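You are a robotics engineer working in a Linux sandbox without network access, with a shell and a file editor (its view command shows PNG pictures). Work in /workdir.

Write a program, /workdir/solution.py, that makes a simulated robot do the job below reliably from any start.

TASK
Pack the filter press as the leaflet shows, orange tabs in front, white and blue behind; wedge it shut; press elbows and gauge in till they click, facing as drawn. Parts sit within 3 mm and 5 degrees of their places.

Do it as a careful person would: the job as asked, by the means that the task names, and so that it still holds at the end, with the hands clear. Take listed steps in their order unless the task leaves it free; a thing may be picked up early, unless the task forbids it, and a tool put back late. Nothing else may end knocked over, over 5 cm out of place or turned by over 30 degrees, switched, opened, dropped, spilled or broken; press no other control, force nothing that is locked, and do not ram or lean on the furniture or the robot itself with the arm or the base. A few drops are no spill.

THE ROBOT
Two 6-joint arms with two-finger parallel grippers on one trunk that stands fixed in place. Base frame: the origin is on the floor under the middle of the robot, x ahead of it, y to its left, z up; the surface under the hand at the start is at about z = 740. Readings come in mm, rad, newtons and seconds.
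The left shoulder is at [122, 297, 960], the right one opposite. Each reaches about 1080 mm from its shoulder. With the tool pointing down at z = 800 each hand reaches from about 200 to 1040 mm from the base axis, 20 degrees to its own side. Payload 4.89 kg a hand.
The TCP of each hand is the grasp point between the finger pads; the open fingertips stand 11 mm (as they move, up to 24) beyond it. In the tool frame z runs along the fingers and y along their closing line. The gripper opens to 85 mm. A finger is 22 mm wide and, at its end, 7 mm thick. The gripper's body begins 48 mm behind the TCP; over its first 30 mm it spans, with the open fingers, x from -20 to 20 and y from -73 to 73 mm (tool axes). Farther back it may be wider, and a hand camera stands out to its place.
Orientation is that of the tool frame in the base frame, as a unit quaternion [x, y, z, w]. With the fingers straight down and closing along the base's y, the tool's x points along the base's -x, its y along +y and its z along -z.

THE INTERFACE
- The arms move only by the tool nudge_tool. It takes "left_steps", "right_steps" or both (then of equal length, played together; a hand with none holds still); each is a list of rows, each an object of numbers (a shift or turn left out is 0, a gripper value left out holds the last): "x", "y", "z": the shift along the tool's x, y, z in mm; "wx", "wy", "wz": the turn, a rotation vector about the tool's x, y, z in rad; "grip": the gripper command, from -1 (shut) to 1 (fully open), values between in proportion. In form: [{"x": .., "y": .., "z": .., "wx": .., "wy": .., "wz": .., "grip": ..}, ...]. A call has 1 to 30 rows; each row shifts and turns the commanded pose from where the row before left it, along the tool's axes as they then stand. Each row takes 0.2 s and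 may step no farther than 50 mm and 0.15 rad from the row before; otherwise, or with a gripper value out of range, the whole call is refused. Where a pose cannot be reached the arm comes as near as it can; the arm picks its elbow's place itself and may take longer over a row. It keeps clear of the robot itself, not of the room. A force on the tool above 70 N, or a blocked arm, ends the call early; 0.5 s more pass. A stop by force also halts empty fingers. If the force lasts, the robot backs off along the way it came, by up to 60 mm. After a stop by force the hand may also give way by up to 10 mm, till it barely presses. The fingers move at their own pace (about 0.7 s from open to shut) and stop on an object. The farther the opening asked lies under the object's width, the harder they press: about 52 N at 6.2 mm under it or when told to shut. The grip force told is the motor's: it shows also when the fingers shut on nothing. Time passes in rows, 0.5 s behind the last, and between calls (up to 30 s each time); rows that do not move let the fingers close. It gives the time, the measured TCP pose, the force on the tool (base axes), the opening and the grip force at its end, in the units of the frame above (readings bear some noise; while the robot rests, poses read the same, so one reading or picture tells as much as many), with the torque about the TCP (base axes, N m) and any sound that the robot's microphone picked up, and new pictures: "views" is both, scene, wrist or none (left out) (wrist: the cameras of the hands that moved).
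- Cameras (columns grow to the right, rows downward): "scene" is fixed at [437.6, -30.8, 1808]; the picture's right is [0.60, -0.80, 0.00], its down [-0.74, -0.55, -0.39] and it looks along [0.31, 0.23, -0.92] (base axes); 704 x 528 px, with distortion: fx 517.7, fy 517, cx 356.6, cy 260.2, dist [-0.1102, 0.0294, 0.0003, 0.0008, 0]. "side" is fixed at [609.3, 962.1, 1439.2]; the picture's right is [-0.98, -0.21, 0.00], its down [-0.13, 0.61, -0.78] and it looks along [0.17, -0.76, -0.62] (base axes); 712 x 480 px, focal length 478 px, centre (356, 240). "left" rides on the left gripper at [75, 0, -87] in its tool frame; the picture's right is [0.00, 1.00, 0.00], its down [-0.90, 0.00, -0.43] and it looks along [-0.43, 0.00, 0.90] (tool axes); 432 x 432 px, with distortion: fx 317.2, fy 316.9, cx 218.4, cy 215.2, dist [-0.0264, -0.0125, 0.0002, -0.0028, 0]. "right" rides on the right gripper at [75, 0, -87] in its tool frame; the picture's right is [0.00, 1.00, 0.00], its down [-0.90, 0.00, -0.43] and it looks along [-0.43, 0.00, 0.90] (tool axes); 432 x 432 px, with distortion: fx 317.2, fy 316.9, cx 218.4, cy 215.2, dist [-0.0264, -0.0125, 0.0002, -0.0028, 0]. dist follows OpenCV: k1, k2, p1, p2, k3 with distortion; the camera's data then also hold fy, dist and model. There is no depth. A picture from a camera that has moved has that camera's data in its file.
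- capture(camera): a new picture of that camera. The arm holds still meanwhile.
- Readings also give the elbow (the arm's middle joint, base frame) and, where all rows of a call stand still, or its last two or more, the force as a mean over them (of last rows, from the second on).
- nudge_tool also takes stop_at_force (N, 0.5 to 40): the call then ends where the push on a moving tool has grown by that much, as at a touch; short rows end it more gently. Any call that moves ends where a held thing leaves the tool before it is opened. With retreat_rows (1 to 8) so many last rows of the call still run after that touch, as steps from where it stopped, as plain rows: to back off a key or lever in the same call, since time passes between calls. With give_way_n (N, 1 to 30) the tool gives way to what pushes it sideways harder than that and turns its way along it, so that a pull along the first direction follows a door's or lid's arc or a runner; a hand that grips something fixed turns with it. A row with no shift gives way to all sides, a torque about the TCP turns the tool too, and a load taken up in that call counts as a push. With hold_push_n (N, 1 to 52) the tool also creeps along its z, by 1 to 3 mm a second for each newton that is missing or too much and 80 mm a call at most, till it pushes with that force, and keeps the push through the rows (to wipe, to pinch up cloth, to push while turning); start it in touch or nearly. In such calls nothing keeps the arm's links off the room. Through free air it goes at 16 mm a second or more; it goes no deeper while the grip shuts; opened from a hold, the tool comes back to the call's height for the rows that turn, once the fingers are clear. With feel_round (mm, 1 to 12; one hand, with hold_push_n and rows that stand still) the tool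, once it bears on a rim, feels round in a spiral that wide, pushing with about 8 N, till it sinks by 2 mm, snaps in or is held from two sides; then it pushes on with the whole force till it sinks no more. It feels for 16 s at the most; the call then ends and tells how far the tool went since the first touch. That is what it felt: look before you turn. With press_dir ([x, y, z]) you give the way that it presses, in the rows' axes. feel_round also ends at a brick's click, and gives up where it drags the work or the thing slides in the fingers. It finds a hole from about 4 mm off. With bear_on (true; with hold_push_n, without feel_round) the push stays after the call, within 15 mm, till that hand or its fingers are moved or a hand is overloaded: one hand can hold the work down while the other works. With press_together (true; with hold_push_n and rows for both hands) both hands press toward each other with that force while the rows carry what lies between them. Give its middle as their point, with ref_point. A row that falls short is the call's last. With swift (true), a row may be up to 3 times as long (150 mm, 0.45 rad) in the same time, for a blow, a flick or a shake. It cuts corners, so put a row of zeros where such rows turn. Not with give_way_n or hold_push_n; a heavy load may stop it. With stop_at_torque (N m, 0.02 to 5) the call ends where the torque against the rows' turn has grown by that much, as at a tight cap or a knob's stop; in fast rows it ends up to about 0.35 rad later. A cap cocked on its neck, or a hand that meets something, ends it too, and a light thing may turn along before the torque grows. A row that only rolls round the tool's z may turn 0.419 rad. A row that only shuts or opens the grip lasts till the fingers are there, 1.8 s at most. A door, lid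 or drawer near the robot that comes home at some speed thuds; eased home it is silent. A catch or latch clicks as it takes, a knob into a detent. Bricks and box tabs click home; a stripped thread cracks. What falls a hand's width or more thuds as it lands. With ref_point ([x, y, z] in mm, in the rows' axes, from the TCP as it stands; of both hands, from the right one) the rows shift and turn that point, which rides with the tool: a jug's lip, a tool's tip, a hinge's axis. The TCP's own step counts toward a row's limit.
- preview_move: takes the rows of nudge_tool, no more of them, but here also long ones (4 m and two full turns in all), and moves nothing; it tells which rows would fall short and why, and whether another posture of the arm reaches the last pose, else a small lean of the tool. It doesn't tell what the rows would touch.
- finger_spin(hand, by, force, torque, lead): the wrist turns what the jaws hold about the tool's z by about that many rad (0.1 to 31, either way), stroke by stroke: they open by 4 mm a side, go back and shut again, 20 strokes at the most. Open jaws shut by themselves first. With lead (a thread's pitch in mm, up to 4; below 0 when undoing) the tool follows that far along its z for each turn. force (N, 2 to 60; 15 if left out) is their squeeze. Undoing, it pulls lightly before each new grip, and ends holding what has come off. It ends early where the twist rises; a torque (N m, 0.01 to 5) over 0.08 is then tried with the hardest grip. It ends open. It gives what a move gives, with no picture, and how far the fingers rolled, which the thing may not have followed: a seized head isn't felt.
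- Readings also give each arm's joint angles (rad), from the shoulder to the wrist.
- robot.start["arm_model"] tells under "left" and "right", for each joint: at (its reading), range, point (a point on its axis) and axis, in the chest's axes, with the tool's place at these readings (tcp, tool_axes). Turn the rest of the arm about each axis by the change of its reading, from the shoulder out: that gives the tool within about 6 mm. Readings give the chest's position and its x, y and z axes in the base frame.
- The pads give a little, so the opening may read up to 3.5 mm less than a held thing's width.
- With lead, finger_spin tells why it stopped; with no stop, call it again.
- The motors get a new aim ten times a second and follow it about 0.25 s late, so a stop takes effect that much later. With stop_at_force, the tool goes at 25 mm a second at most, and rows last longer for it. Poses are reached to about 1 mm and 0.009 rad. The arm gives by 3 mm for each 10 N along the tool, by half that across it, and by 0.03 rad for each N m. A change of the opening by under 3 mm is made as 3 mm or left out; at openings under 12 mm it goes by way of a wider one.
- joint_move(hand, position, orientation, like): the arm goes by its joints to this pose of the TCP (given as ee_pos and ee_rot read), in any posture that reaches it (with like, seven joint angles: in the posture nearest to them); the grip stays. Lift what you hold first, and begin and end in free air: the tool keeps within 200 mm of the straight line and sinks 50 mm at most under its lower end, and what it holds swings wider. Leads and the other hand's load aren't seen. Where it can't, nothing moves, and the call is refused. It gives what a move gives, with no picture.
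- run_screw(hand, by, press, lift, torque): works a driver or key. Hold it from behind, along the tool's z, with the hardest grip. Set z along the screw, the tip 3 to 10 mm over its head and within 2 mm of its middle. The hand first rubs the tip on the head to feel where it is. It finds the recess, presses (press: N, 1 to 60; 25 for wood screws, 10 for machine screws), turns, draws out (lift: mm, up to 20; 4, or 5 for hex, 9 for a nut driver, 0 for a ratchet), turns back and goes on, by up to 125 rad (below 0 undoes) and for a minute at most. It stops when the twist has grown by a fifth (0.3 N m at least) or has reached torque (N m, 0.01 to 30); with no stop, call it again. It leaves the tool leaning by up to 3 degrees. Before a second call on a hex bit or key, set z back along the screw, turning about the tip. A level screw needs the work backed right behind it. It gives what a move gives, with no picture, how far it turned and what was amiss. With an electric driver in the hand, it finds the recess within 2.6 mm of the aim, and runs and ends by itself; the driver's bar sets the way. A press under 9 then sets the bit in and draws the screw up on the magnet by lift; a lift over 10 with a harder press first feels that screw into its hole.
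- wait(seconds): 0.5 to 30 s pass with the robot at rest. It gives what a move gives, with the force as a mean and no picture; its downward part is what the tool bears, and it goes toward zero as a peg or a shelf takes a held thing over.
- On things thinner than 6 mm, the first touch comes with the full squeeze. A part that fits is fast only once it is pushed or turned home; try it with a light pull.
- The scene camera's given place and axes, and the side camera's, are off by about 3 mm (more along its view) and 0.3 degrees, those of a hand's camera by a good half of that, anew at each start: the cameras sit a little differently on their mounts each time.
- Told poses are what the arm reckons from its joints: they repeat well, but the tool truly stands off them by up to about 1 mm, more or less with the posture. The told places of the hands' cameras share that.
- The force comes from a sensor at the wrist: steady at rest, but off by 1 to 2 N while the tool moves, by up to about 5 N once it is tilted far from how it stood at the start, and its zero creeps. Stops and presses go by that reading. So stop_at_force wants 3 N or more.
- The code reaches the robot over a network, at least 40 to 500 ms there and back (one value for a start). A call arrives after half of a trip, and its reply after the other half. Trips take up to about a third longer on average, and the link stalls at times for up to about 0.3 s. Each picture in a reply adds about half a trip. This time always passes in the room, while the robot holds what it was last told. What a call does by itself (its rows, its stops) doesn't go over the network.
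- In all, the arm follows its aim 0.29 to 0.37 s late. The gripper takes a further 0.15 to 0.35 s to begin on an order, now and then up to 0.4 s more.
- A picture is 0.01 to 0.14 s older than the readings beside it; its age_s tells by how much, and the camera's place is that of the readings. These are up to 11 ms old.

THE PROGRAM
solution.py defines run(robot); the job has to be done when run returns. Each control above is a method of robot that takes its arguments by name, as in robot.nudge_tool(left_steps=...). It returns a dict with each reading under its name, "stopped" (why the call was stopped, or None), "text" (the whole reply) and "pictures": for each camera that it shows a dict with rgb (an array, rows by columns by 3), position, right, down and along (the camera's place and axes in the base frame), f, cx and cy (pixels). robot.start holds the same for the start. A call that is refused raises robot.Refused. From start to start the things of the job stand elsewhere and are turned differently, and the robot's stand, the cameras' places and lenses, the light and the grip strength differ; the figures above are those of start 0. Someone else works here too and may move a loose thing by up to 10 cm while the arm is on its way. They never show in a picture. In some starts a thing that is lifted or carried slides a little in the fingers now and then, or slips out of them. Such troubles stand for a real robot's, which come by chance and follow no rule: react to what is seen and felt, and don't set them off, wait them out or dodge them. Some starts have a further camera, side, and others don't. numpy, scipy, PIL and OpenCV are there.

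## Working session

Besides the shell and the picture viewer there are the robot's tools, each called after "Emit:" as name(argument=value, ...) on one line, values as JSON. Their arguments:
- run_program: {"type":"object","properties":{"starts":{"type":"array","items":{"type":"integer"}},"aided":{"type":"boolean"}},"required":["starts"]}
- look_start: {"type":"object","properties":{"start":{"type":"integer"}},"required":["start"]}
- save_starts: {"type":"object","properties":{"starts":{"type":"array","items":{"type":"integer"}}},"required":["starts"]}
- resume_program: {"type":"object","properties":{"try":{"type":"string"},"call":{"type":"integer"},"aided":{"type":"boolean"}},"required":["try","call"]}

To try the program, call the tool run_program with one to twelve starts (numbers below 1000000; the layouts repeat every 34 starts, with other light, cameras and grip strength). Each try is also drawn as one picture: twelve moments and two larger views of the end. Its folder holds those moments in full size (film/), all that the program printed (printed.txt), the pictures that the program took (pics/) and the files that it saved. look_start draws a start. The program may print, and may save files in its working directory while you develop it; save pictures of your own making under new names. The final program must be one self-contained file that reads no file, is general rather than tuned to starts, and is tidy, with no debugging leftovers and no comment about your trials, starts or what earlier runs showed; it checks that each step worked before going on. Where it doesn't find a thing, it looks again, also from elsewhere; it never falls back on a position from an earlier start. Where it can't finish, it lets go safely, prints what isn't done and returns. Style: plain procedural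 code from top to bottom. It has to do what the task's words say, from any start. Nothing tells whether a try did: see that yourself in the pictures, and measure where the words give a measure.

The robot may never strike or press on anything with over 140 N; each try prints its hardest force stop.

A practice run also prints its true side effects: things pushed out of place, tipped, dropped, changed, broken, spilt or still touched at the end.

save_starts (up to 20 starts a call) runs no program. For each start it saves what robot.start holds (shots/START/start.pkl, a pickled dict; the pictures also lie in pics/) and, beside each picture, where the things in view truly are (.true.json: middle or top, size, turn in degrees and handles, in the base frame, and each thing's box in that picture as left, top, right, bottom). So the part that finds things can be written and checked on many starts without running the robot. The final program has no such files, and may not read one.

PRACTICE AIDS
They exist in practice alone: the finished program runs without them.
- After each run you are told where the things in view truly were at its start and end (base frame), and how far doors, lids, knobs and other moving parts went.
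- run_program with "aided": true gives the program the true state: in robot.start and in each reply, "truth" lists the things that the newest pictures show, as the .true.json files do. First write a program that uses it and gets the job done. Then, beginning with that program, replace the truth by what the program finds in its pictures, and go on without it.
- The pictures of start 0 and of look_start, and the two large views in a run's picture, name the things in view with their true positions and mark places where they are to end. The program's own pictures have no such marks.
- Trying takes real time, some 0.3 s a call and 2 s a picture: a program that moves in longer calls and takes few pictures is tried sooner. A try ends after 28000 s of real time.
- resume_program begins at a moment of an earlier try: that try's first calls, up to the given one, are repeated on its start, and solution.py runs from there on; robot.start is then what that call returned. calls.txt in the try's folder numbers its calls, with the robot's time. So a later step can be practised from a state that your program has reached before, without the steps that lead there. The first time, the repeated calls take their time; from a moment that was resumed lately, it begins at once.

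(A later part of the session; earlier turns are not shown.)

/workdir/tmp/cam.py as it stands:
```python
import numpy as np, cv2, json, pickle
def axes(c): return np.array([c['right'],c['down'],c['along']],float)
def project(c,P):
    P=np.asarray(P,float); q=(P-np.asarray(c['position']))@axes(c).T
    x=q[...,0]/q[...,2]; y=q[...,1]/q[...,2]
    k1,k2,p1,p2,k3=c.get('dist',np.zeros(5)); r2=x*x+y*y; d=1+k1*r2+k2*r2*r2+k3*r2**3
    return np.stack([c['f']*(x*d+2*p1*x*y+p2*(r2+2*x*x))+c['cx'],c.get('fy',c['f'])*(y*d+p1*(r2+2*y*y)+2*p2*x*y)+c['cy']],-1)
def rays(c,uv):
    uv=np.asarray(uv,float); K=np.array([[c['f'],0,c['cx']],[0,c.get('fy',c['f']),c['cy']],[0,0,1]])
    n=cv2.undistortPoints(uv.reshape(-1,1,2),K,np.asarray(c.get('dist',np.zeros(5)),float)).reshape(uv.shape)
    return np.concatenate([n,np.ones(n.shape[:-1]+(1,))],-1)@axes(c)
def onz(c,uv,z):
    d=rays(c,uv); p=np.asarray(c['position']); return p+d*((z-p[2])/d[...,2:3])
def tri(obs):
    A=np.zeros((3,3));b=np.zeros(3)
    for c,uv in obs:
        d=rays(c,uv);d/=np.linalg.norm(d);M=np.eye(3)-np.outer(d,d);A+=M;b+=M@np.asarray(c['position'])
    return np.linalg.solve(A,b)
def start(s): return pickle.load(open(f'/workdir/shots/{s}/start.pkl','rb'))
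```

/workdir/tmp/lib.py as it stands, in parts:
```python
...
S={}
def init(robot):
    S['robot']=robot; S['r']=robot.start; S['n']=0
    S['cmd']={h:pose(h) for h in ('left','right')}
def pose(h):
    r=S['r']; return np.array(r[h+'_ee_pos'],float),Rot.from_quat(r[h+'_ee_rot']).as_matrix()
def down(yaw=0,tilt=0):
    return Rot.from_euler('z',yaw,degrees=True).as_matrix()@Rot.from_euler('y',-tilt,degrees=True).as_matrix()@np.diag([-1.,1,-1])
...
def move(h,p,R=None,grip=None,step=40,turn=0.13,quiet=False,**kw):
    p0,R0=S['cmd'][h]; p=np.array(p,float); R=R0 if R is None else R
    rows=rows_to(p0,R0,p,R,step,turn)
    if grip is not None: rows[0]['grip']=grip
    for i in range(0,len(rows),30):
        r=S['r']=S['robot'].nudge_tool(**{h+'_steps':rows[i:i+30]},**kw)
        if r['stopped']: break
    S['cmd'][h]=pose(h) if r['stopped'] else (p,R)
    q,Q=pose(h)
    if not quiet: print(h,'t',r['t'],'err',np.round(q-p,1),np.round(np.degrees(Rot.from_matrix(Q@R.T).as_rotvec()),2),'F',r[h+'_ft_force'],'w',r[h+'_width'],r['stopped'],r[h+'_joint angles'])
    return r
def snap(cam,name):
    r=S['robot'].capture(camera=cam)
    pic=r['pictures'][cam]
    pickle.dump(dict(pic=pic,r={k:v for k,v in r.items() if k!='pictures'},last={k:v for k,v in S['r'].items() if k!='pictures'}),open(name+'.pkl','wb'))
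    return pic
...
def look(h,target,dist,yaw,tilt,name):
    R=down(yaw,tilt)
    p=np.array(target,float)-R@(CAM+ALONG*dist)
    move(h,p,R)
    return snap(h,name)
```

```bash
cd /workdir; ls runs/003_start0 runs/003_start0/*/ | head -120; head -c 5000 runs/003_start0/printed.txt; head -20 runs/003_start0/calls.txt | cut -c1-300
```

```text
runs/003_start0:
blue.pkl
calls.txt
film
film.png
gauge.pkl
leaf_00.pkl
leaf_01.pkl
leaf_02.pkl
leaf_03.pkl
leaf_10.pkl
leaf_11.pkl
leaf_12.pkl
leaf_13.pkl
leaf_20.pkl
leaf_21.pkl
leaf_22.pkl
leaf_23.pkl
leaf_all.pkl
pics
printed.txt
rackL.pkl
rackR.pkl
rackR2.pkl
solution.py
stand_a.pkl
stand_b.pkl
stand_c.pkl
stand_d.pkl

runs/003_start0/film/:
00_0s.png
01_7s.png
02_13s.png
03_18s.png
04_24s.png
05_29s.png
06_42s.png
07_49s.png
08_55s.png
09_61s.png
10_62s.png
11_62s.png

runs/003_start0/pics/:
000_left.json
000_left.png
000_right.json
000_right.png
000_scene.json
000_scene.png
000_side.json
000_side.png
005_left.json
005_left.png
007_left.json
007_left.png
009_left.json
009_left.png
012_left.json
012_left.png
014_left.json
014_left.png
016_left.json
016_left.png
019_left.json
019_left.png
021_left.json
021_left.png
023_left.json
023_left.png
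026_left.json
026_left.png
028_left.json
028_left.png
030_left.json
030_left.png
033_left.json
033_left.png
037_left.json
037_left.png
039_left.json
039_left.png
042_left.json
042_left.png
044_left.json
044_left.png
046_left.json
046_left.png
049_left.json
049_left.png
053_right.json
053_right.png
055_right.json
055_right.png
058_right.json
058_right.png
059_scene.json
059_scene.png
right t 2.5 err [ 0.2  0.4 -0.2] [ 0.23 -0.    0.11] F [0.9, -0.1, -0.1] w 85.2 None [-0.091, 0.003, 0.0, 1.721, 1.724, 1.566, -0.089]
t: 2.5
left_ee_pos: [480.0, 482.4, 1011.8]
left_ee_rot: [0.0, 1.0, 0.0, 0.0]
left_ft_force: [-0.3, 0.1, 0.3]
left_torque: [-0.02, -0.03, 0.0]
left_width: 85.2
left_grasp_force: 0.0
left_joint angles: [-0.469, -0.162, 0.0, 2.059, 1.897, 1.571, -0.469]
left_elbow: [1.9, 382.8, 1379.3]
right_ee_pos: [559.2, -329.6, 1082.8]
right_ee_rot: [0.0, 1.0, 0.003, 0.0]
right_ft_force: [0.9, -0.1, -0.1]
right_torque: [0.01, 0.13, -0.01]
right_width: 85.2
right_grasp_force: 0.0
right_joint angles: [-0.091, 0.003, 0.0, 1.721, 1.724, 1.566, -0.089]
right_elbow: [62.0, -413.1, 1385.2]
right joints allow a turn about the tool's z of: [3.142, -2.967]
chest position: [0.0, 0.0, 960.2]
chest axes: [[1.0, -0.0001, 0.0], [0.0001, 1.0, 0.0], [0.0, 0.0, 1.0]]
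left t 4.6 err [-0.4  0.1  0.3] [0.   0.06 0.04] F [0.7, 0.9, 0.2] w 85.2 None [-0.044, -0.019, 0.0, 1.957, 2.285, 1.532, -0.105]
left t 6.9 err [-0.2 -0.5 -0.5] [-0.11  0.16 -0.25] F [0.8, 0.8, 0.3] w 85.2 None [0.105, 0.581, 0.0, 1.175, 2.189, 1.583, 0.028]
left t 9.6 err [-6.5 -3.5  0.4] [-0.22  0.16 -0.28] F [0.7, 0.6, -0.1] w 85.2 None [-0.066, 1.288, 0.0, 0.04, 1.758, 1.51, -0.127]
left t 11.5 err [-6.1 29.4  0.5] [ 0.09 -0.43 -0.2 ] F [0.5, 1.2, 0.7] w 85.2 None [0.009, 1.299, 0.0, 0.021, 1.763, 1.545, -0.059]
left t 13.2 err [-4.  96.6 -0.5] [-0.3  -0.67 -0.05] F [1.0, 1.3, 0.3] w 85.2 None [0.044, 1.29, 0.0, 0.047, 1.784, 1.555, -0.023]
left t 14.7 err [ -1.2 173.5  -0.9] [-0.28 -0.89 -0.16] F [0.5, 0.7, 0.2] w 85.2 None [0.07, 1.302, 0.0, 0.021, 1.777, 1.566, -0.002]
left t 16.6 err [  0.5 173.9  -1. ] [-0.31 -1.   -0.05] F [0.9, 1.1, 0.4] w 85.2 None [0.07, 1.04, 0.0, 0.737, 2.231, 1.567, -0.002]
left t 18.5 err [  0.6 173.4  -1. ] [-0.29 -1.   -0.16] F [0.7, 0.7, 0.6] w 85.2 None [-0.049, 1.005, 0.0, 0.801, 2.257, 1.513, -0.108]
left t 20.3 err [  0.9 173.2  -1.2] [-0.31 -0.89 -0.05] F [0.9, 0.5, 0.0] w 85.2 None [-0.166, 1.011, 0.0, 0.792, 2.243, 1.463, -0.215]
left t 22.2 err [  0.4 173.5  -1.1] [-0.39 -0.89 -0.19] F [1.2, 0.6, -0.7] w 85.2 None [-0.281, 1.051, 0.0, 0.71, 2.187, 1.415, -0.319]
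left t 24.0 err [  1.8 173.2  -1.9] [-0.31 -1.   -0.05] F [0.9, 0.4, 0.1] w 85.2 None [-0.295, 1.004, 0.0, 0.977, 2.407, 1.41, -0.332]
left t 26.0 err [  1.9 173.   -2.4] [-0.17 -0.9  -0.14] F [1.3, 0.8, 0.3] w 85.2 None [-0.176, 0.974, 0.0, 1.042, 2.456, 1.463, -0.223]
left t 28.9 err [  1.7 174.2  -1.5] [-0.2  -0.9  -0.03] F [0.7, 0.9, 0.5] w 85.2 None [-0.056, 0.97, 0.0, 1.049, 2.468, 1.511, -0.113]
left t 30.8 err [  1.  173.9  -1.5] [-0.17 -0.9  -0.14] F [1.2, 1.2, 0.4] w 85.2 None [0.068, 0.997, 0.0, 0.997, 2.445, 1.567, -0.002]
left t 34.8 err [ -1.3 174.7  -7. ] [-0.34 -1.15 -0.23] F [0.5, 0.2, 0.2] w 85.2 None [-0.143, 0.328, 0.0, 1.445, 1.792, 1.562, -0.147]
left t 36.3 err [ -0.6 173.8  -8.4] [-0.25 -1.17 -0.21] F [-0.4, -0.2, 0.4] w 85.2 None [-0.03, 0.278, 0.0, 1.56, 1.684, 1.573, -0.033]
left t 39.3 err [  0.8 173.9  -7.6] [-0.25 -1.05 -0.21] F [-0.4, 0.2, 0.2] w 85.2 None [0.143, 0.489, 0.0, 1.545, 1.878, 1.545, 0.138]
left t 41.8 err [  0.6 174.5  -7.4] [-0.47 -1.05 -0.07] F [-0.2, -0.4, 0.0] w 85.2 None [-0.204, 0.447, 0.0, 1.609, 1.901, 1.595, -0.204]
left t 44.0 err [  2.1 173.8  -9.1] [-0.47 -1.05 -0.07] F [-0.4, -0.4, 0.2] w 85.2 None [-0.459, 0.478, 0.0, 1.78, 2.117, 1.634, -0.459]
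left t 46.3 err [  2.3 174.3  -8.3] [-0.47 -0.94 -0.07] F [-0.6, -0.3, 0.1] w 85.2 None [-0.625, 0.728, 0.0, 1.433, 2.03, 1.658, -0.621]
left t 48.6 err [ -0.2 174.4  -6.1] [-0.13 -1.05 -0.22] F [-0.8, -0.4, -0.2] w 85.2 None [-0.478, 0.799, 0.0, 0.916, 1.574, 1.639, -0.476]
left t 51.1 err [ -2.  174.6  -9.8] [-0.11 -0.92 -0.23] F [0.3, 0.2, 0.2] w 85.2 None [-0.602, 0.182, 0.0, 1.639, 1.833, 1.56, -0.606]
right t 54.7 err [-1.9 -0.6 -1. ] [-0.01 -0.24 -0.11] F [0.2, 0.6, -1.1] w 85.2 None [0.201, 1.223, 0.0, 0.031, 1.089, 1.538, 0.199]
right t 58.5 err [-0.6 -0.1 -0. ] [-0.01 -0.08 -0.01] F [0.0, 1.0, -0.6] w 85.2 None [0.021, 0.838, 0.0, 0.955, 1.798, 1.396, -1.55]
right t 61.4 err [-0.1 -0.1 -0.3] [-0.2  -0.02  0.06] F [0.6, 0.5, -1.4] w 85.2 None [0.269, 0.492, 0.0, 1.663, 2.281, 1.248, -1.196]
taken
1 2.5 s nudge_tool
2 4.6 s nudge_tool
3 6.9 s nudge_tool
4 7.1 s capture
5 9.6 s nudge_tool
6 9.9 s capture
7 11.5 s nudge_tool
8 11.7 s capture
9 13.2 s nudge_tool
10 13.4 s capture
11 14.7 s nudge_tool
12 14.9 s capture
13 16.6 s nudge_tool
14 16.8 s capture
15 18.5 s nudge_tool
16 18.7 s capture
17 20.3 s nudge_tool
18 20.6 s capture
19 22.2 s nudge_tool
20 22.4 s capture
```

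```bash
cd /workdir; cat > tmp/show.py <<'E'
import sys,pickle,numpy as np,cv2
out=sys.argv[1]; sc=float(sys.argv[2]); n=int(sys.argv[3]); rot=sys.argv[4]=='r'
ims=[]
for f in sys.argv[5:]:
    im=pickle.load(open(f,'rb'))['pic']['rgb'][...,::-1] if f.endswith('pkl') else cv2.imread(f)
    if rot: im=im[::-1,::-1]
    im=cv2.resize(np.ascontiguousarray(im),None,fx=sc,fy=sc,interpolation=cv2.INTER_CUBIC if sc>=1 else cv2.INTER_AREA)
    ims.append(cv2.putText(im,f.split('/')[-1][:-4],(5,15),0,0.5,(0,255,255),1))
H=max(i.shape[0] for i in ims);W=max(i.shape[1] for i in ims)
ims=[np.pad(i,((0,H-i.shape[0]),(0,W-i.shape[1]),(0,0))) for i in ims]
while len(ims)%n: ims.append(ims[0]*0)
cv2.imwrite(out,np.vstack([np.hstack(ims[i:i+n]) for i in range(0,len(ims),n)]))
E
R=runs/003_start0; python3 tmp/show.py tmp/a.png 2.5 1 r $R/leaf_all.pkl;  python3 tmp/show.py tmp/b.png 1.6 2 r $R/leaf_00.pkl $R/leaf_01.pkl $R/leaf_13.pkl $R/leaf_23.pkl
```

```text
(no output)
```

View /workdir/tmp/a.png

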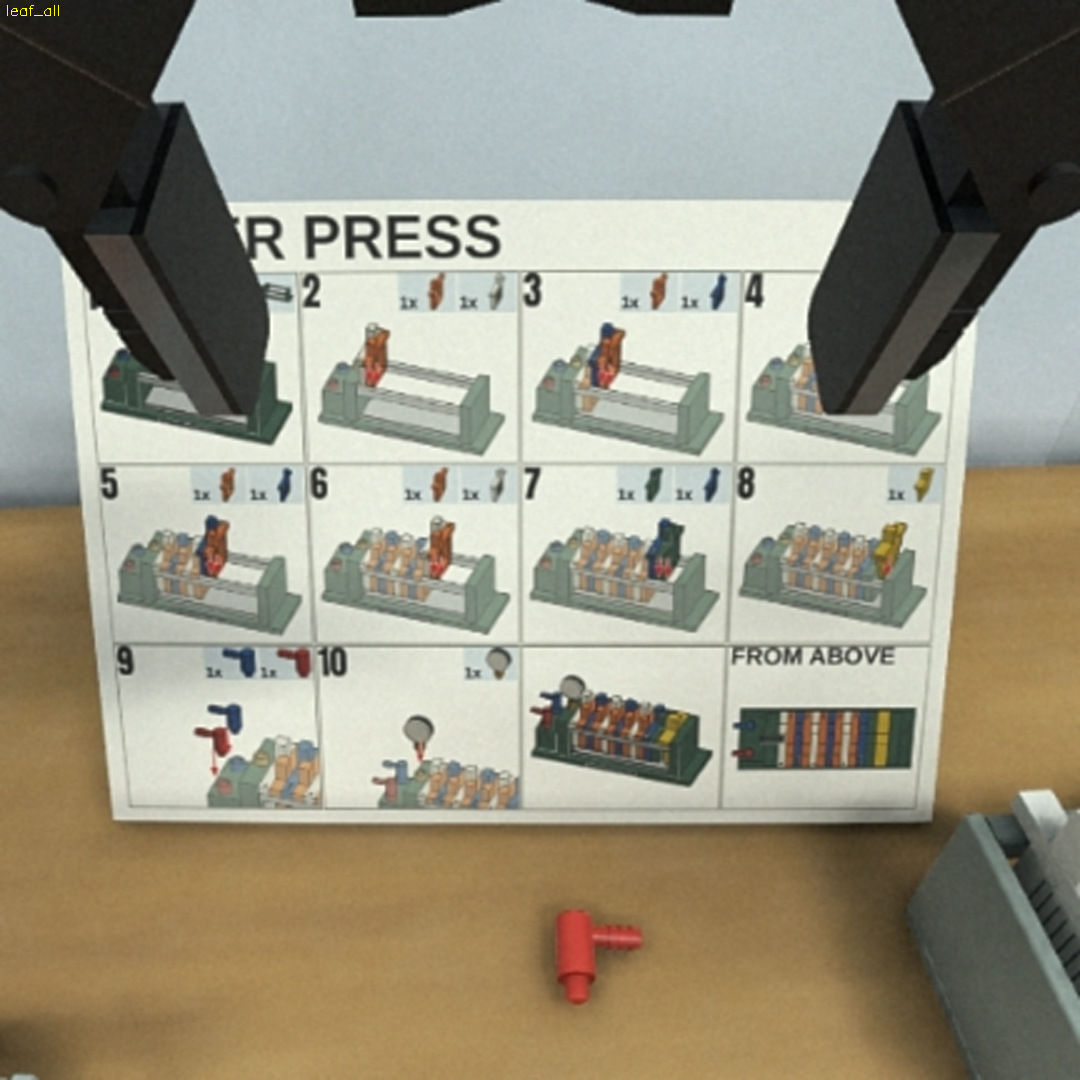

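View /workdir/tmp/b.png

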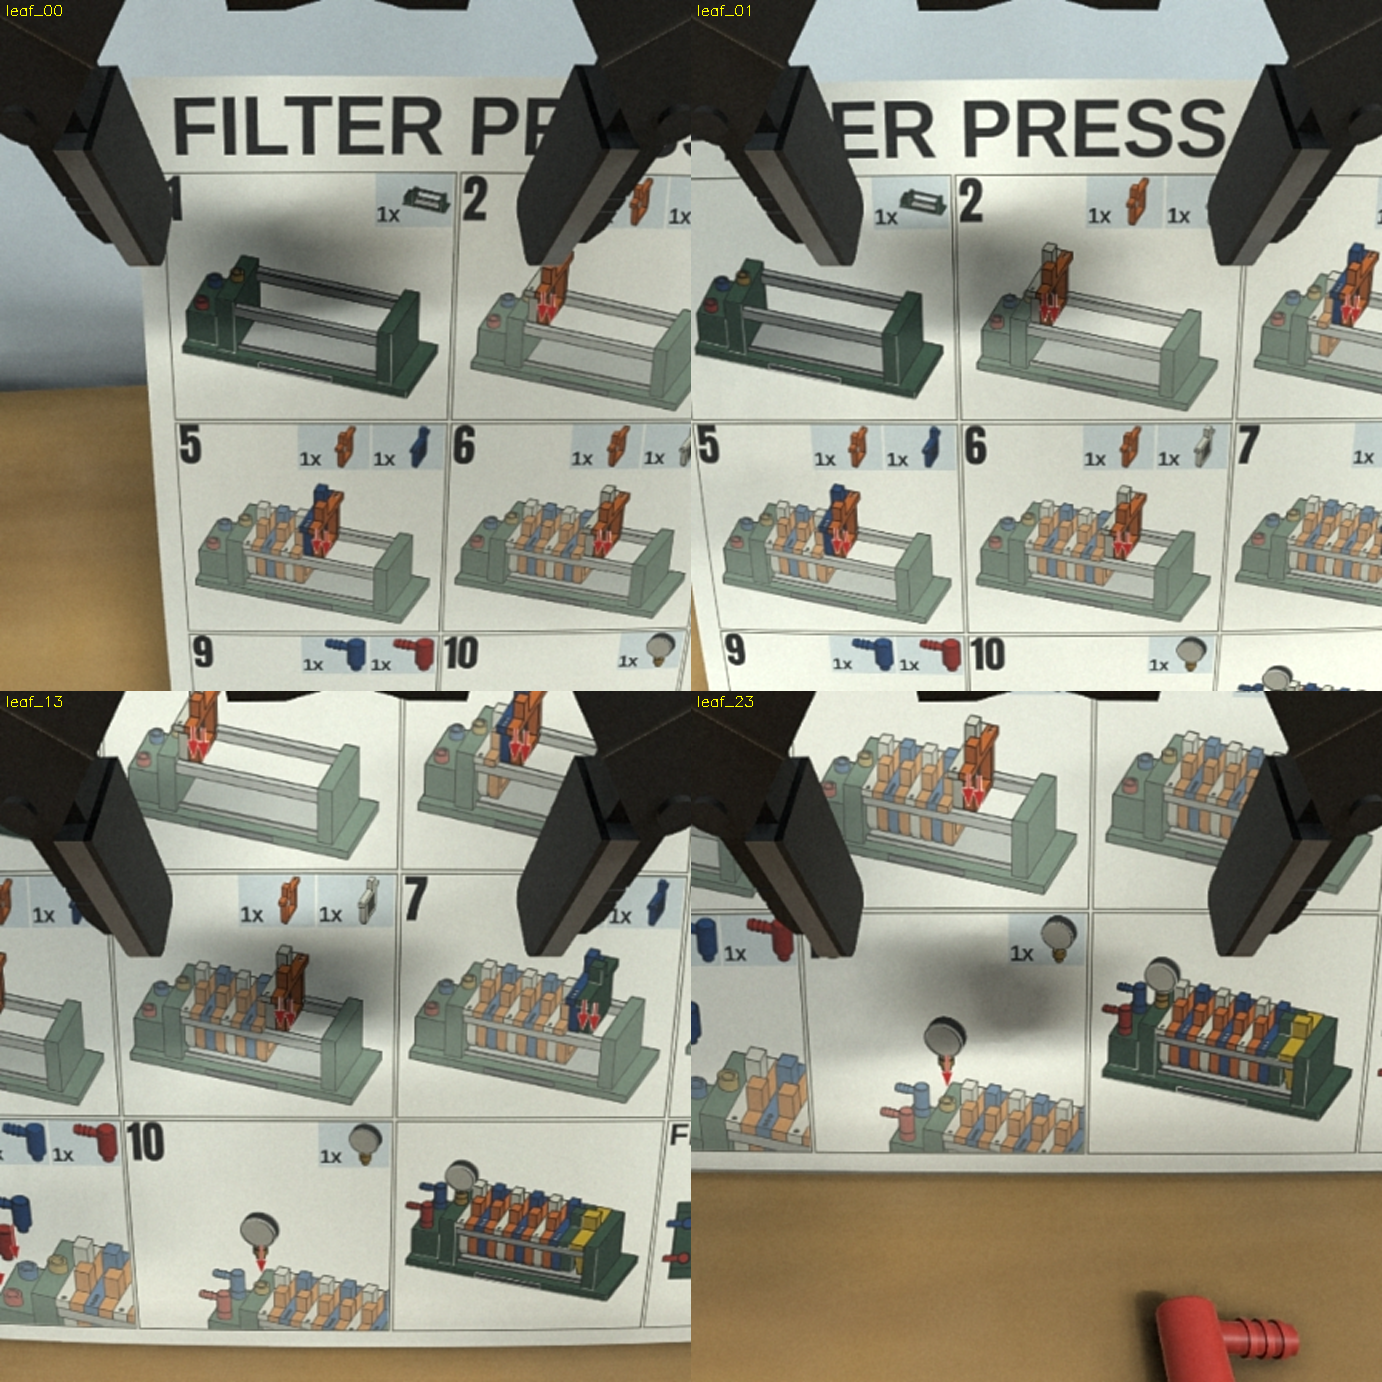

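```bash
cd /workdir; R=runs/003_start0; python3 tmp/show.py tmp/a.png 1.6 2 r $R/stand_b.pkl $R/stand_d.pkl $R/rackR.pkl $R/rackR2.pkl;  python3 tmp/show.py tmp/b.png 1.6 2 r $R/stand_a.pkl $R/stand_c.pkl $R/gauge.pkl $R/rackL.pkl
```

```text
(no output)
```

View /workdir/tmp/a.png

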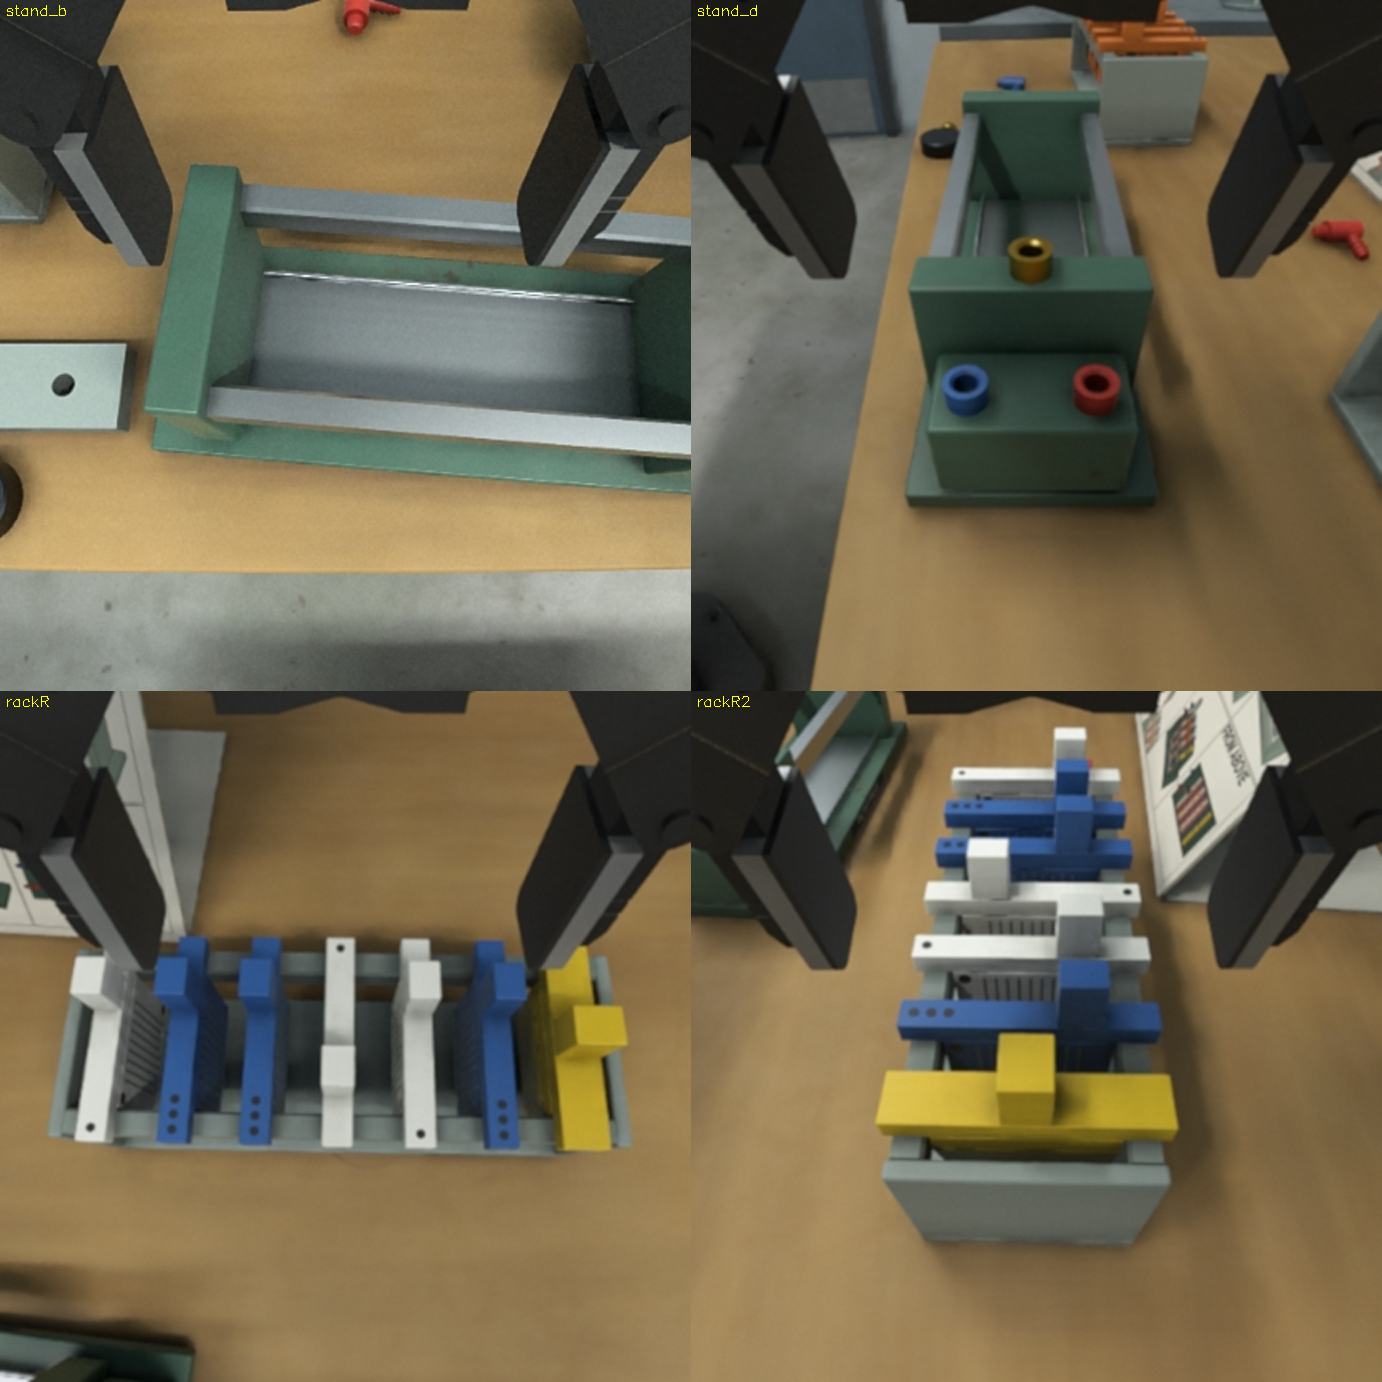

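View /workdir/tmp/b.png

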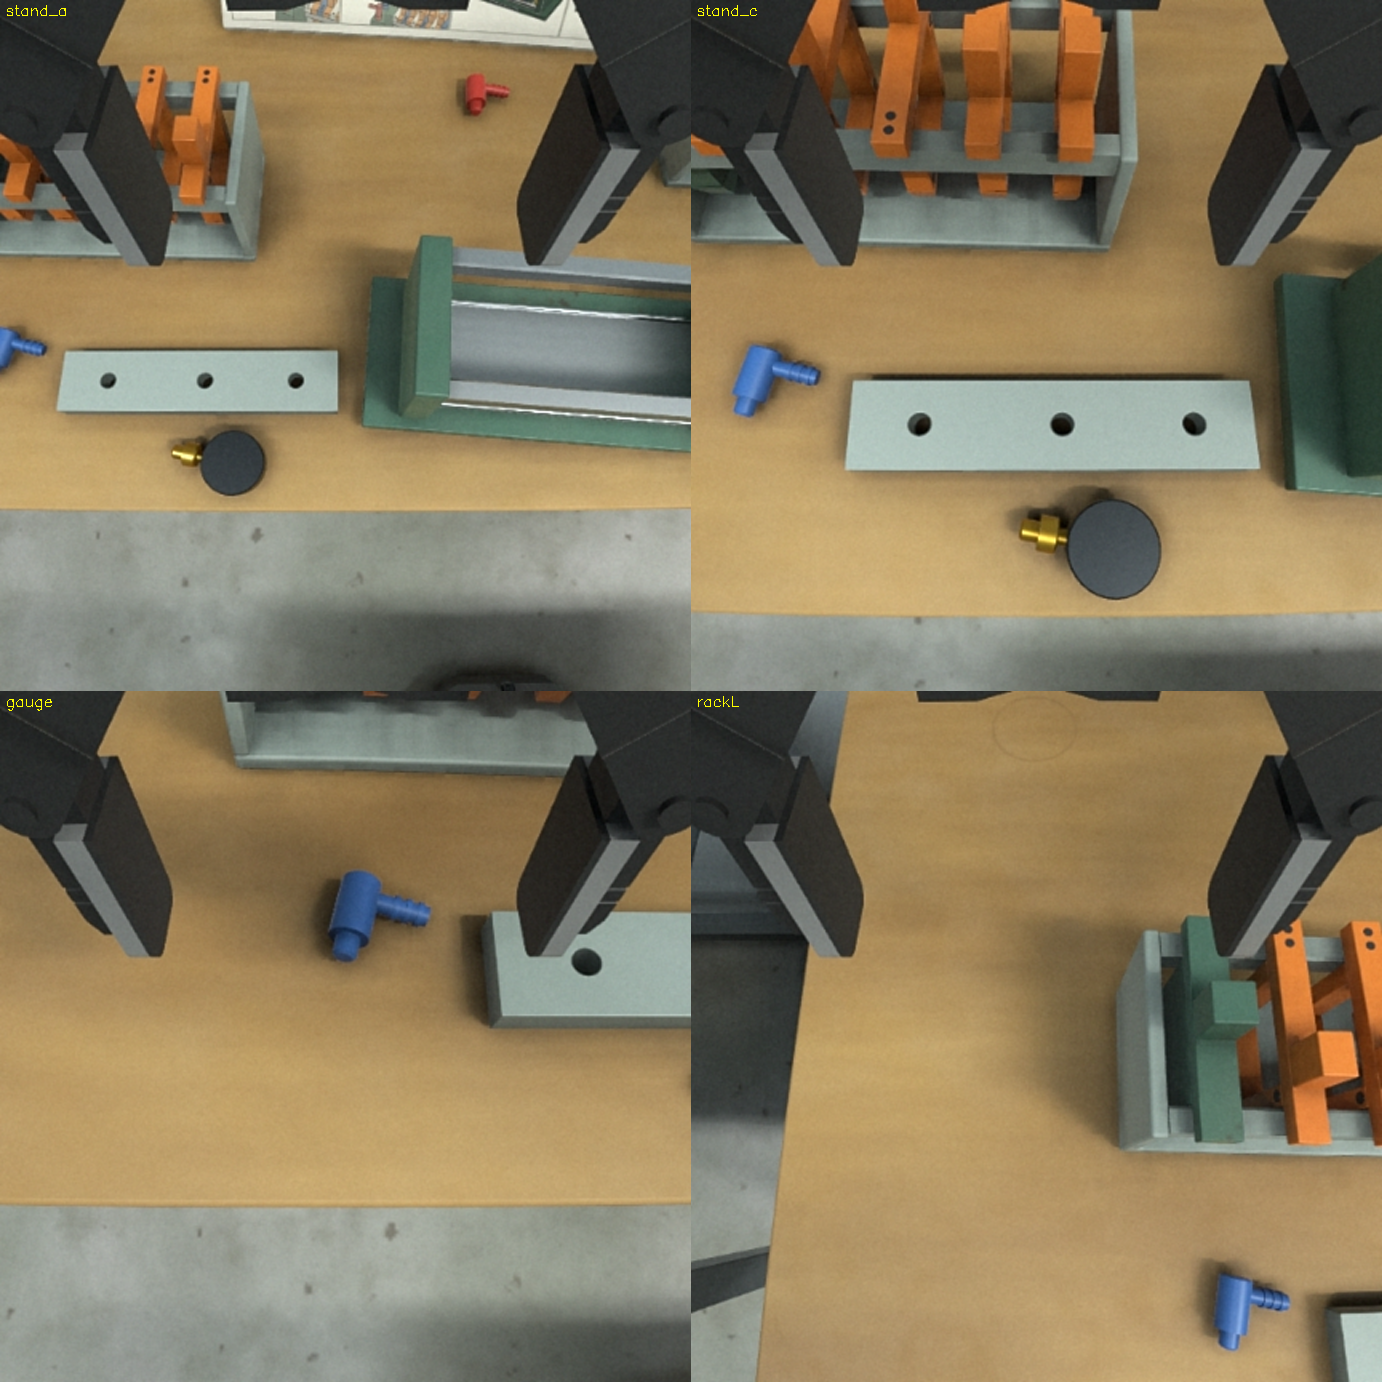

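View /workdir/runs/003_start0/film.png

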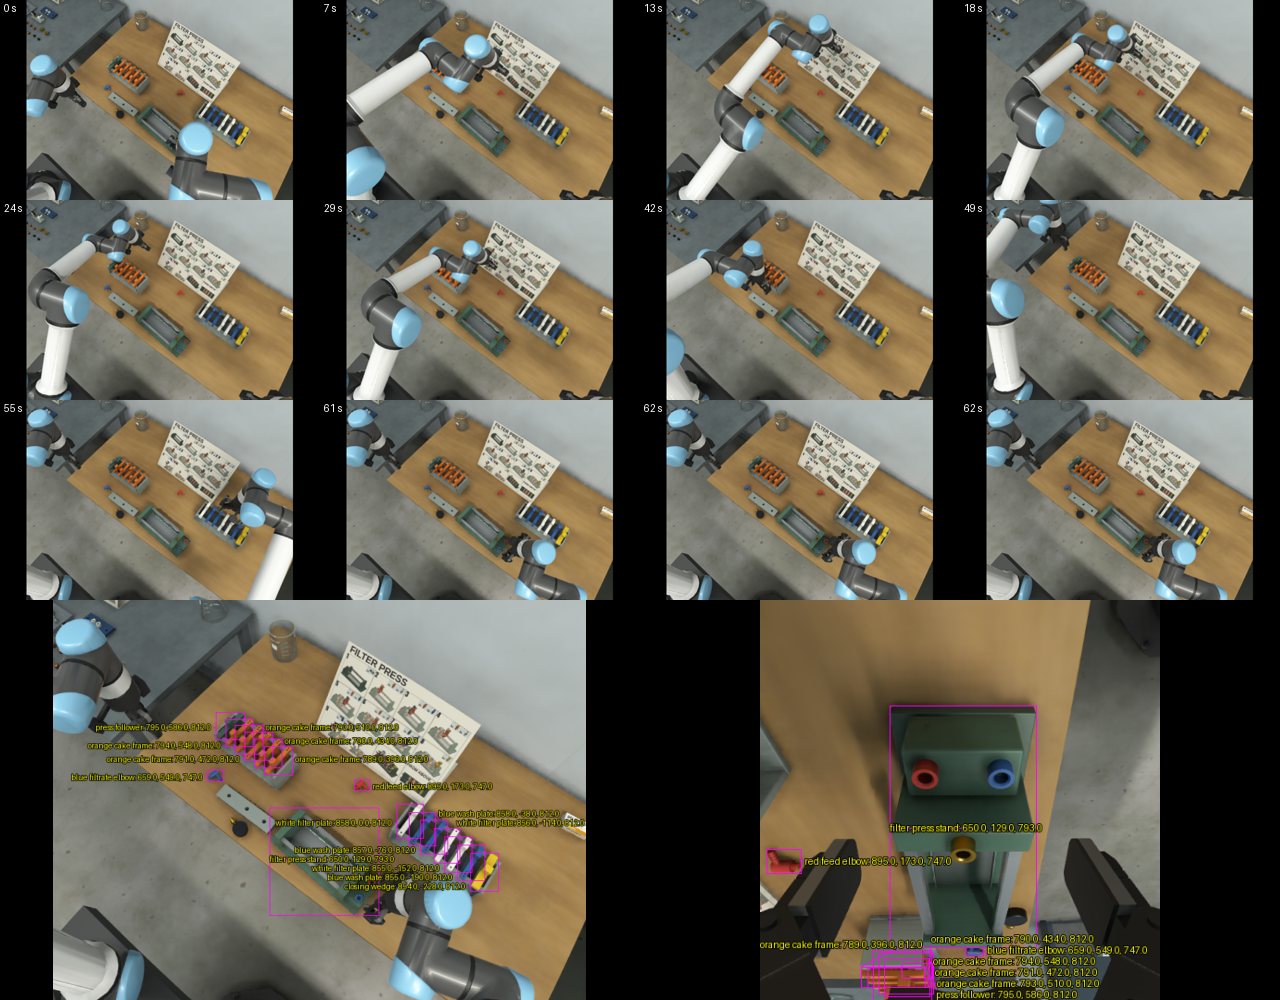

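```bash
cd /workdir; python3 - <<'E'
s=open('tmp/lib.py').read()
s=s.replace("p0,R0=S['cmd'][h];","p0,R0=pose(h);")
open('tmp/lib.py','w').write(s)
E
cat tmp/lib.py > solution.py; cat >> solution.py <<'E'
def run(robot):
    init(robot)
    r=move('right',[450,-450,1083])
    h='left'
    look(h,[600,400,750],170,0,-25,'g0')
    look(h,[600,400,750],170,0,25,'g1')
    look(h,[590,390,750],170,-90,20,'g2')
    look(h,[659,549,750],150,-90,-25,'e0')
    look(h,[659,549,750],150,0,-25,'e1')
    look(h,[659,549,750],150,0,25,'e2')
    look(h,[790,430,820],200,0,30,'o0')
    look(h,[790,430,820],200,0,-25,'o1')
    look(h,[790,400,820],200,80,25,'o2')
    move(h,[650,300,1000],down(0))
    look(h,[650,129,800],330,-5,-25,'s0')
    look(h,[650,129,800],330,-5,30,'s1')
    look(h,[640,20,810],180,-5,30,'s2')
    look(h,[640,20,810],180,-5,-25,'s3')
    look(h,[660,240,810],180,-5,30,'s4')
    look(h,[660,240,810],180,-5,-25,'s5')
    look(h,[650,129,800],300,-95,0,'s6')
    look(h,[640,20,810],180,-95,-15,'s7')
    look(h,[650,129,800],300,-170,0,'s8')
    move(h,[650,129,1000],down(-80))
    move(h,[650,129,1000],down(0))
    look(h,[650,129,800],300,85,0,'s9')
    look(h,[640,20,810],180,85,10,'s10')
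    move(h,[700,100,1000],down(0))
    look(h,[856,-150,820],200,-30,30,'w0')
    look(h,[895,173,750],170,0,0,'r0')
    move(h,[600,400,1000],down(0))
    print(robot.capture(camera='scene')['text'])
E
python3 - <<'E'
import sys; sys.path.insert(0,'/workdir/tmp')
from cam import *
tiles=[]
for s in range(34):
    p=start(s)['pictures']['scene']; th=json.load(open(f'/workdir/shots/{s}/pics/000_scene.true.json'))['things']
    X,Y=np.meshgrid(np.arange(1150,250,-3.),np.arange(750,-900,-3.),indexing='ij')
    uv=project(p,np.stack([X,Y,X*0+750],-1)).astype(np.float32)
    im=cv2.remap(p['rgb'],uv[...,0],uv[...,1],cv2.INTER_LINEAR)
    tiles.append(cv2.putText(im,str(s),(5,20),0,0.7,(255,255,0),2))
tiles+= [tiles[0]*0]*2
for k in range(3):
    t=tiles[k*12:k*12+12]
    cv2.imwrite(f'/workdir/tmp/all{k}.png',np.vstack([np.hstack(t[i:i+3]) for i in range(0,12,3)])[...,::-1])
E
```

```text
(no output)
```

Emit:
run_program(starts=[0], aided=true)

```text
start 0: the program ran to its end; ended at 85 s after 51 calls; force stops 0; side effects: none; picture: runs/004_start0/film.png
truly, at the start (base frame, mm): filter press stand middle [650.0, 129.0, 793.0], turned 85.0 degrees; white filter plate middle [855.0, -152.0, 812.0], turned -91.0 degrees; orange cake frame middle [789.0, 396.0, 812.0], turned -92.0 degrees; blue wash plate middle [855.0, -190.0, 812.0], turned -91.0 degrees; orange cake frame middle [790.0, 434.0, 812.0], turned -92.0 degrees; white filter plate middle [856.0, -114.0, 812.0], turned 89.0 degrees; orange cake frame middle [791.0, 472.0, 812.0], turned 88.0 degrees; blue wash plate middle [857.0, -76.0, 812.0], turned -91.0 degrees; orange cake frame middle [793.0, 510.0, 812.0], turned -92.0 degrees; white filter plate middle [858.0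, 0.0, 812.0], turned -91.0 degrees; orange cake frame middle [794.0, 548.0, 812.0], turned -92.0 degrees; blue wash plate middle [858.0, -38.0, 812.0], turned -91.0 degrees; press follower middle [795.0, 586.0, 812.0], turned -92.0 degrees; closing wedge middle [854.0, -228.0, 812.0], turned -91.0 degrees; red feed elbow middle [895.0, 173.0, 747.0], turned 86.0 degrees; blue filtrate elbow middle [659.0, 549.0, 747.0], turned 77.0 degrees
truly, at the end (base frame, mm): filter press stand middle [650.0, 129.0, 793.0], turned 85.0 degrees; white filter plate middle [855.0, -152.0, 812.0], turned -91.0 degrees; orange cake frame middle [793.0, 396.0, 812.0], turned -92.0 degrees; blue wash plate middle [855.0, -190.0, 812.0], turned -91.0 degrees; orange cake frame middle [795.0, 434.0, 812.0], turned -92.0 degrees; white filter plate middle [856.0, -114.0, 812.0], turned 89.0 degrees; orange cake frame middle [796.0, 472.0, 812.0], turned 88.0 degrees; blue wash plate middle [857.0, -76.0, 812.0], turned -91.0 degrees; orange cake frame middle [801.0, 533.0, 812.0], turned -124.0 degrees; white filter plate middle [858.0, 0.0, 812.0], turned -91.0 degrees; orange cake frame middle [801.0, 571.0, 812.0], turned -98.0 degrees; blue wash plate middle [858.0, -38.0, 812.0], turned -91.0 degrees; press follower middle [801.0, 588.0, 812.0], turned -96.0 degrees; closing wedge middle [854.0, -228.0, 812.0], turned -91.0 degrees; red feed elbow middle [895.0, 173.0, 747.0], turned 86.0 degrees; blue filtrate elbow middle [659.0, 549.0, 747.0], turned 77.0 degrees
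 t 30.3 err [ 0.  -0.1  0.8] [ 0.17 -0.03 -0.06] F [-0.1, -0.7, 0.2] w 85.2 None [0.051, 0.668, 0.0, 1.379, 2.105, 2.007, 1.435]
left t 34.0 err [ 0.7 -0.7 -0.5] [ 0.   -0.11  0.34] F [0.3, -0.1, 0.2] w 85.2 None [-0.023, 0.278, 0.0, 1.623, 1.902, 1.571, -0.017]
left t 36.1 err [-0.7 -0.6 -0. ] [-0.03 -0.13 -0.4 ] F [-1.3, -0.1, -0.3] w 85.2 None [0.227, 0.737, 0.0, 0.82, 1.124, 1.515, 0.12]
left t 38.9 err [-0.7 -0.2  1.6] [-0.11  0.07  0.1 ] F [1.0, 1.0, 0.3] w 85.2 None [0.379, 0.033, 0.0, 2.309, 2.845, 1.716, 0.258]
left t 41.2 err [-0.3 -0.2 -1.8] [0.01 0.31 0.14] F [1.0, 1.4, 0.7] w 85.2 None [0.506, 0.511, 0.0, 1.911, 2.901, 1.775, 0.372]
left t 44.0 err [0.3 0.3 1.1] [ 0.14  0.09 -0.2 ] F [-1.3, -0.9, 0.0] w 85.2 None [0.361, 0.913, 0.0, 0.862, 1.351, 1.459, 0.248]
left t 47.1 err [-0.8 -0.1 -0.4] [ 0.13 -0.16  0.05] F [1.0, 0.7, 0.7] w 85.2 None [0.073, 0.351, 0.0, 2.204, 3.081, 1.566, -0.012]
left t 50.0 err [ 0.1 -0.1  0.2] [-0.26 -0.14  0.13] F [-1.3, -0.4, -0.2] w 85.2 None [0.077, 0.733, 0.0, 1.189, 1.487, 1.571, -0.009]
left t 53.9 err [ 0.5  0.2 -1.3] [ 0.08  0.08 -0.11] F [0.0, 0.1, -0.3] w 85.2 None [0.168, 0.379, 0.0, 1.531, 1.908, 1.573, -1.491]
left t 56.4 err [-0.   0.1  1.2] [ 0.29 -0.04  0.25] F [-0.3, -0.1, 0.2] w 85.2 None [0.517, 0.705, 0.0, 1.271, 1.862, 1.813, -1.122]
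left t 60.1 err [ 0.5  0.1 -1.4] [-0.22 -0.13 -0.36] F [0.2, -0.2, 0.1] w 85.2 None [0.22, 0.52, 0.0, 1.319, 1.843, 1.569, -2.752]
left t 63.9 err [0.  0.  0.7] [-0.16 -0.01 -0.18] F [-0.1, 0.5, 0.3] w 85.2 None [0.251, 0.405, 0.0, 1.447, 1.852, 1.567, -1.147]
left t 67.1 err [ 0.3 -0.2 -0.2] [-0.11  0.11  0.34] F [-0.1, 0.2, 0.2] w 85.2 None [0.253, 0.407, 0.0, 1.445, 1.85, 1.569, 0.258]
left t 70.4 err [-0.4  0.6 -0.9] [ 0.34  0.31 -0.27] F [0.3, 0.8, 0.5] w 85.2 None [0.335, 0.469, 0.0, 1.395, 1.857, 1.574, 1.813]
left t 72.5 err [ 0.3 -1.2  0.8] [-0.25 -0.06  0.19] F [-0.4, 0.0, 0.2] w 85.2 None [0.489, 0.677, 0.0, 1.319, 1.929, 1.728, 1.981]
left t 76.1 err [ 0.4  0.2 -0.1] [ 0.23 -0.11 -0.23] F [0.2, 0.1, -0.2] w 85.2 None [0.276, 0.545, 0.0, 1.237, 1.782, 1.574, 0.272]
left t 78.5 err [0.1 0.1 0.7] [-0.16  0.19  0.31] F [1.4, 1.6, 0.5] w 85.2 None [0.475, 0.944, 0.0, 1.03, 2.496, 1.546, -0.037]
left t 81.5 err [0.7 0.5 0.5] [-0.11 -0.11 -0.11] F [0.0, -0.3, 0.4] w 85.2 None [0.131, 1.11, 0.0, 0.695, 1.806, 1.569, 0.131]
left t 85.0 err [ 0.4 -1.4 -1.3] [-0.23 -0.23 -0.11] F [0.4, 0.1, 0.2] w 85.2 None [-0.213, 0.134, 0.0, 1.805, 1.943, 1.567, -0.215]
taken
```

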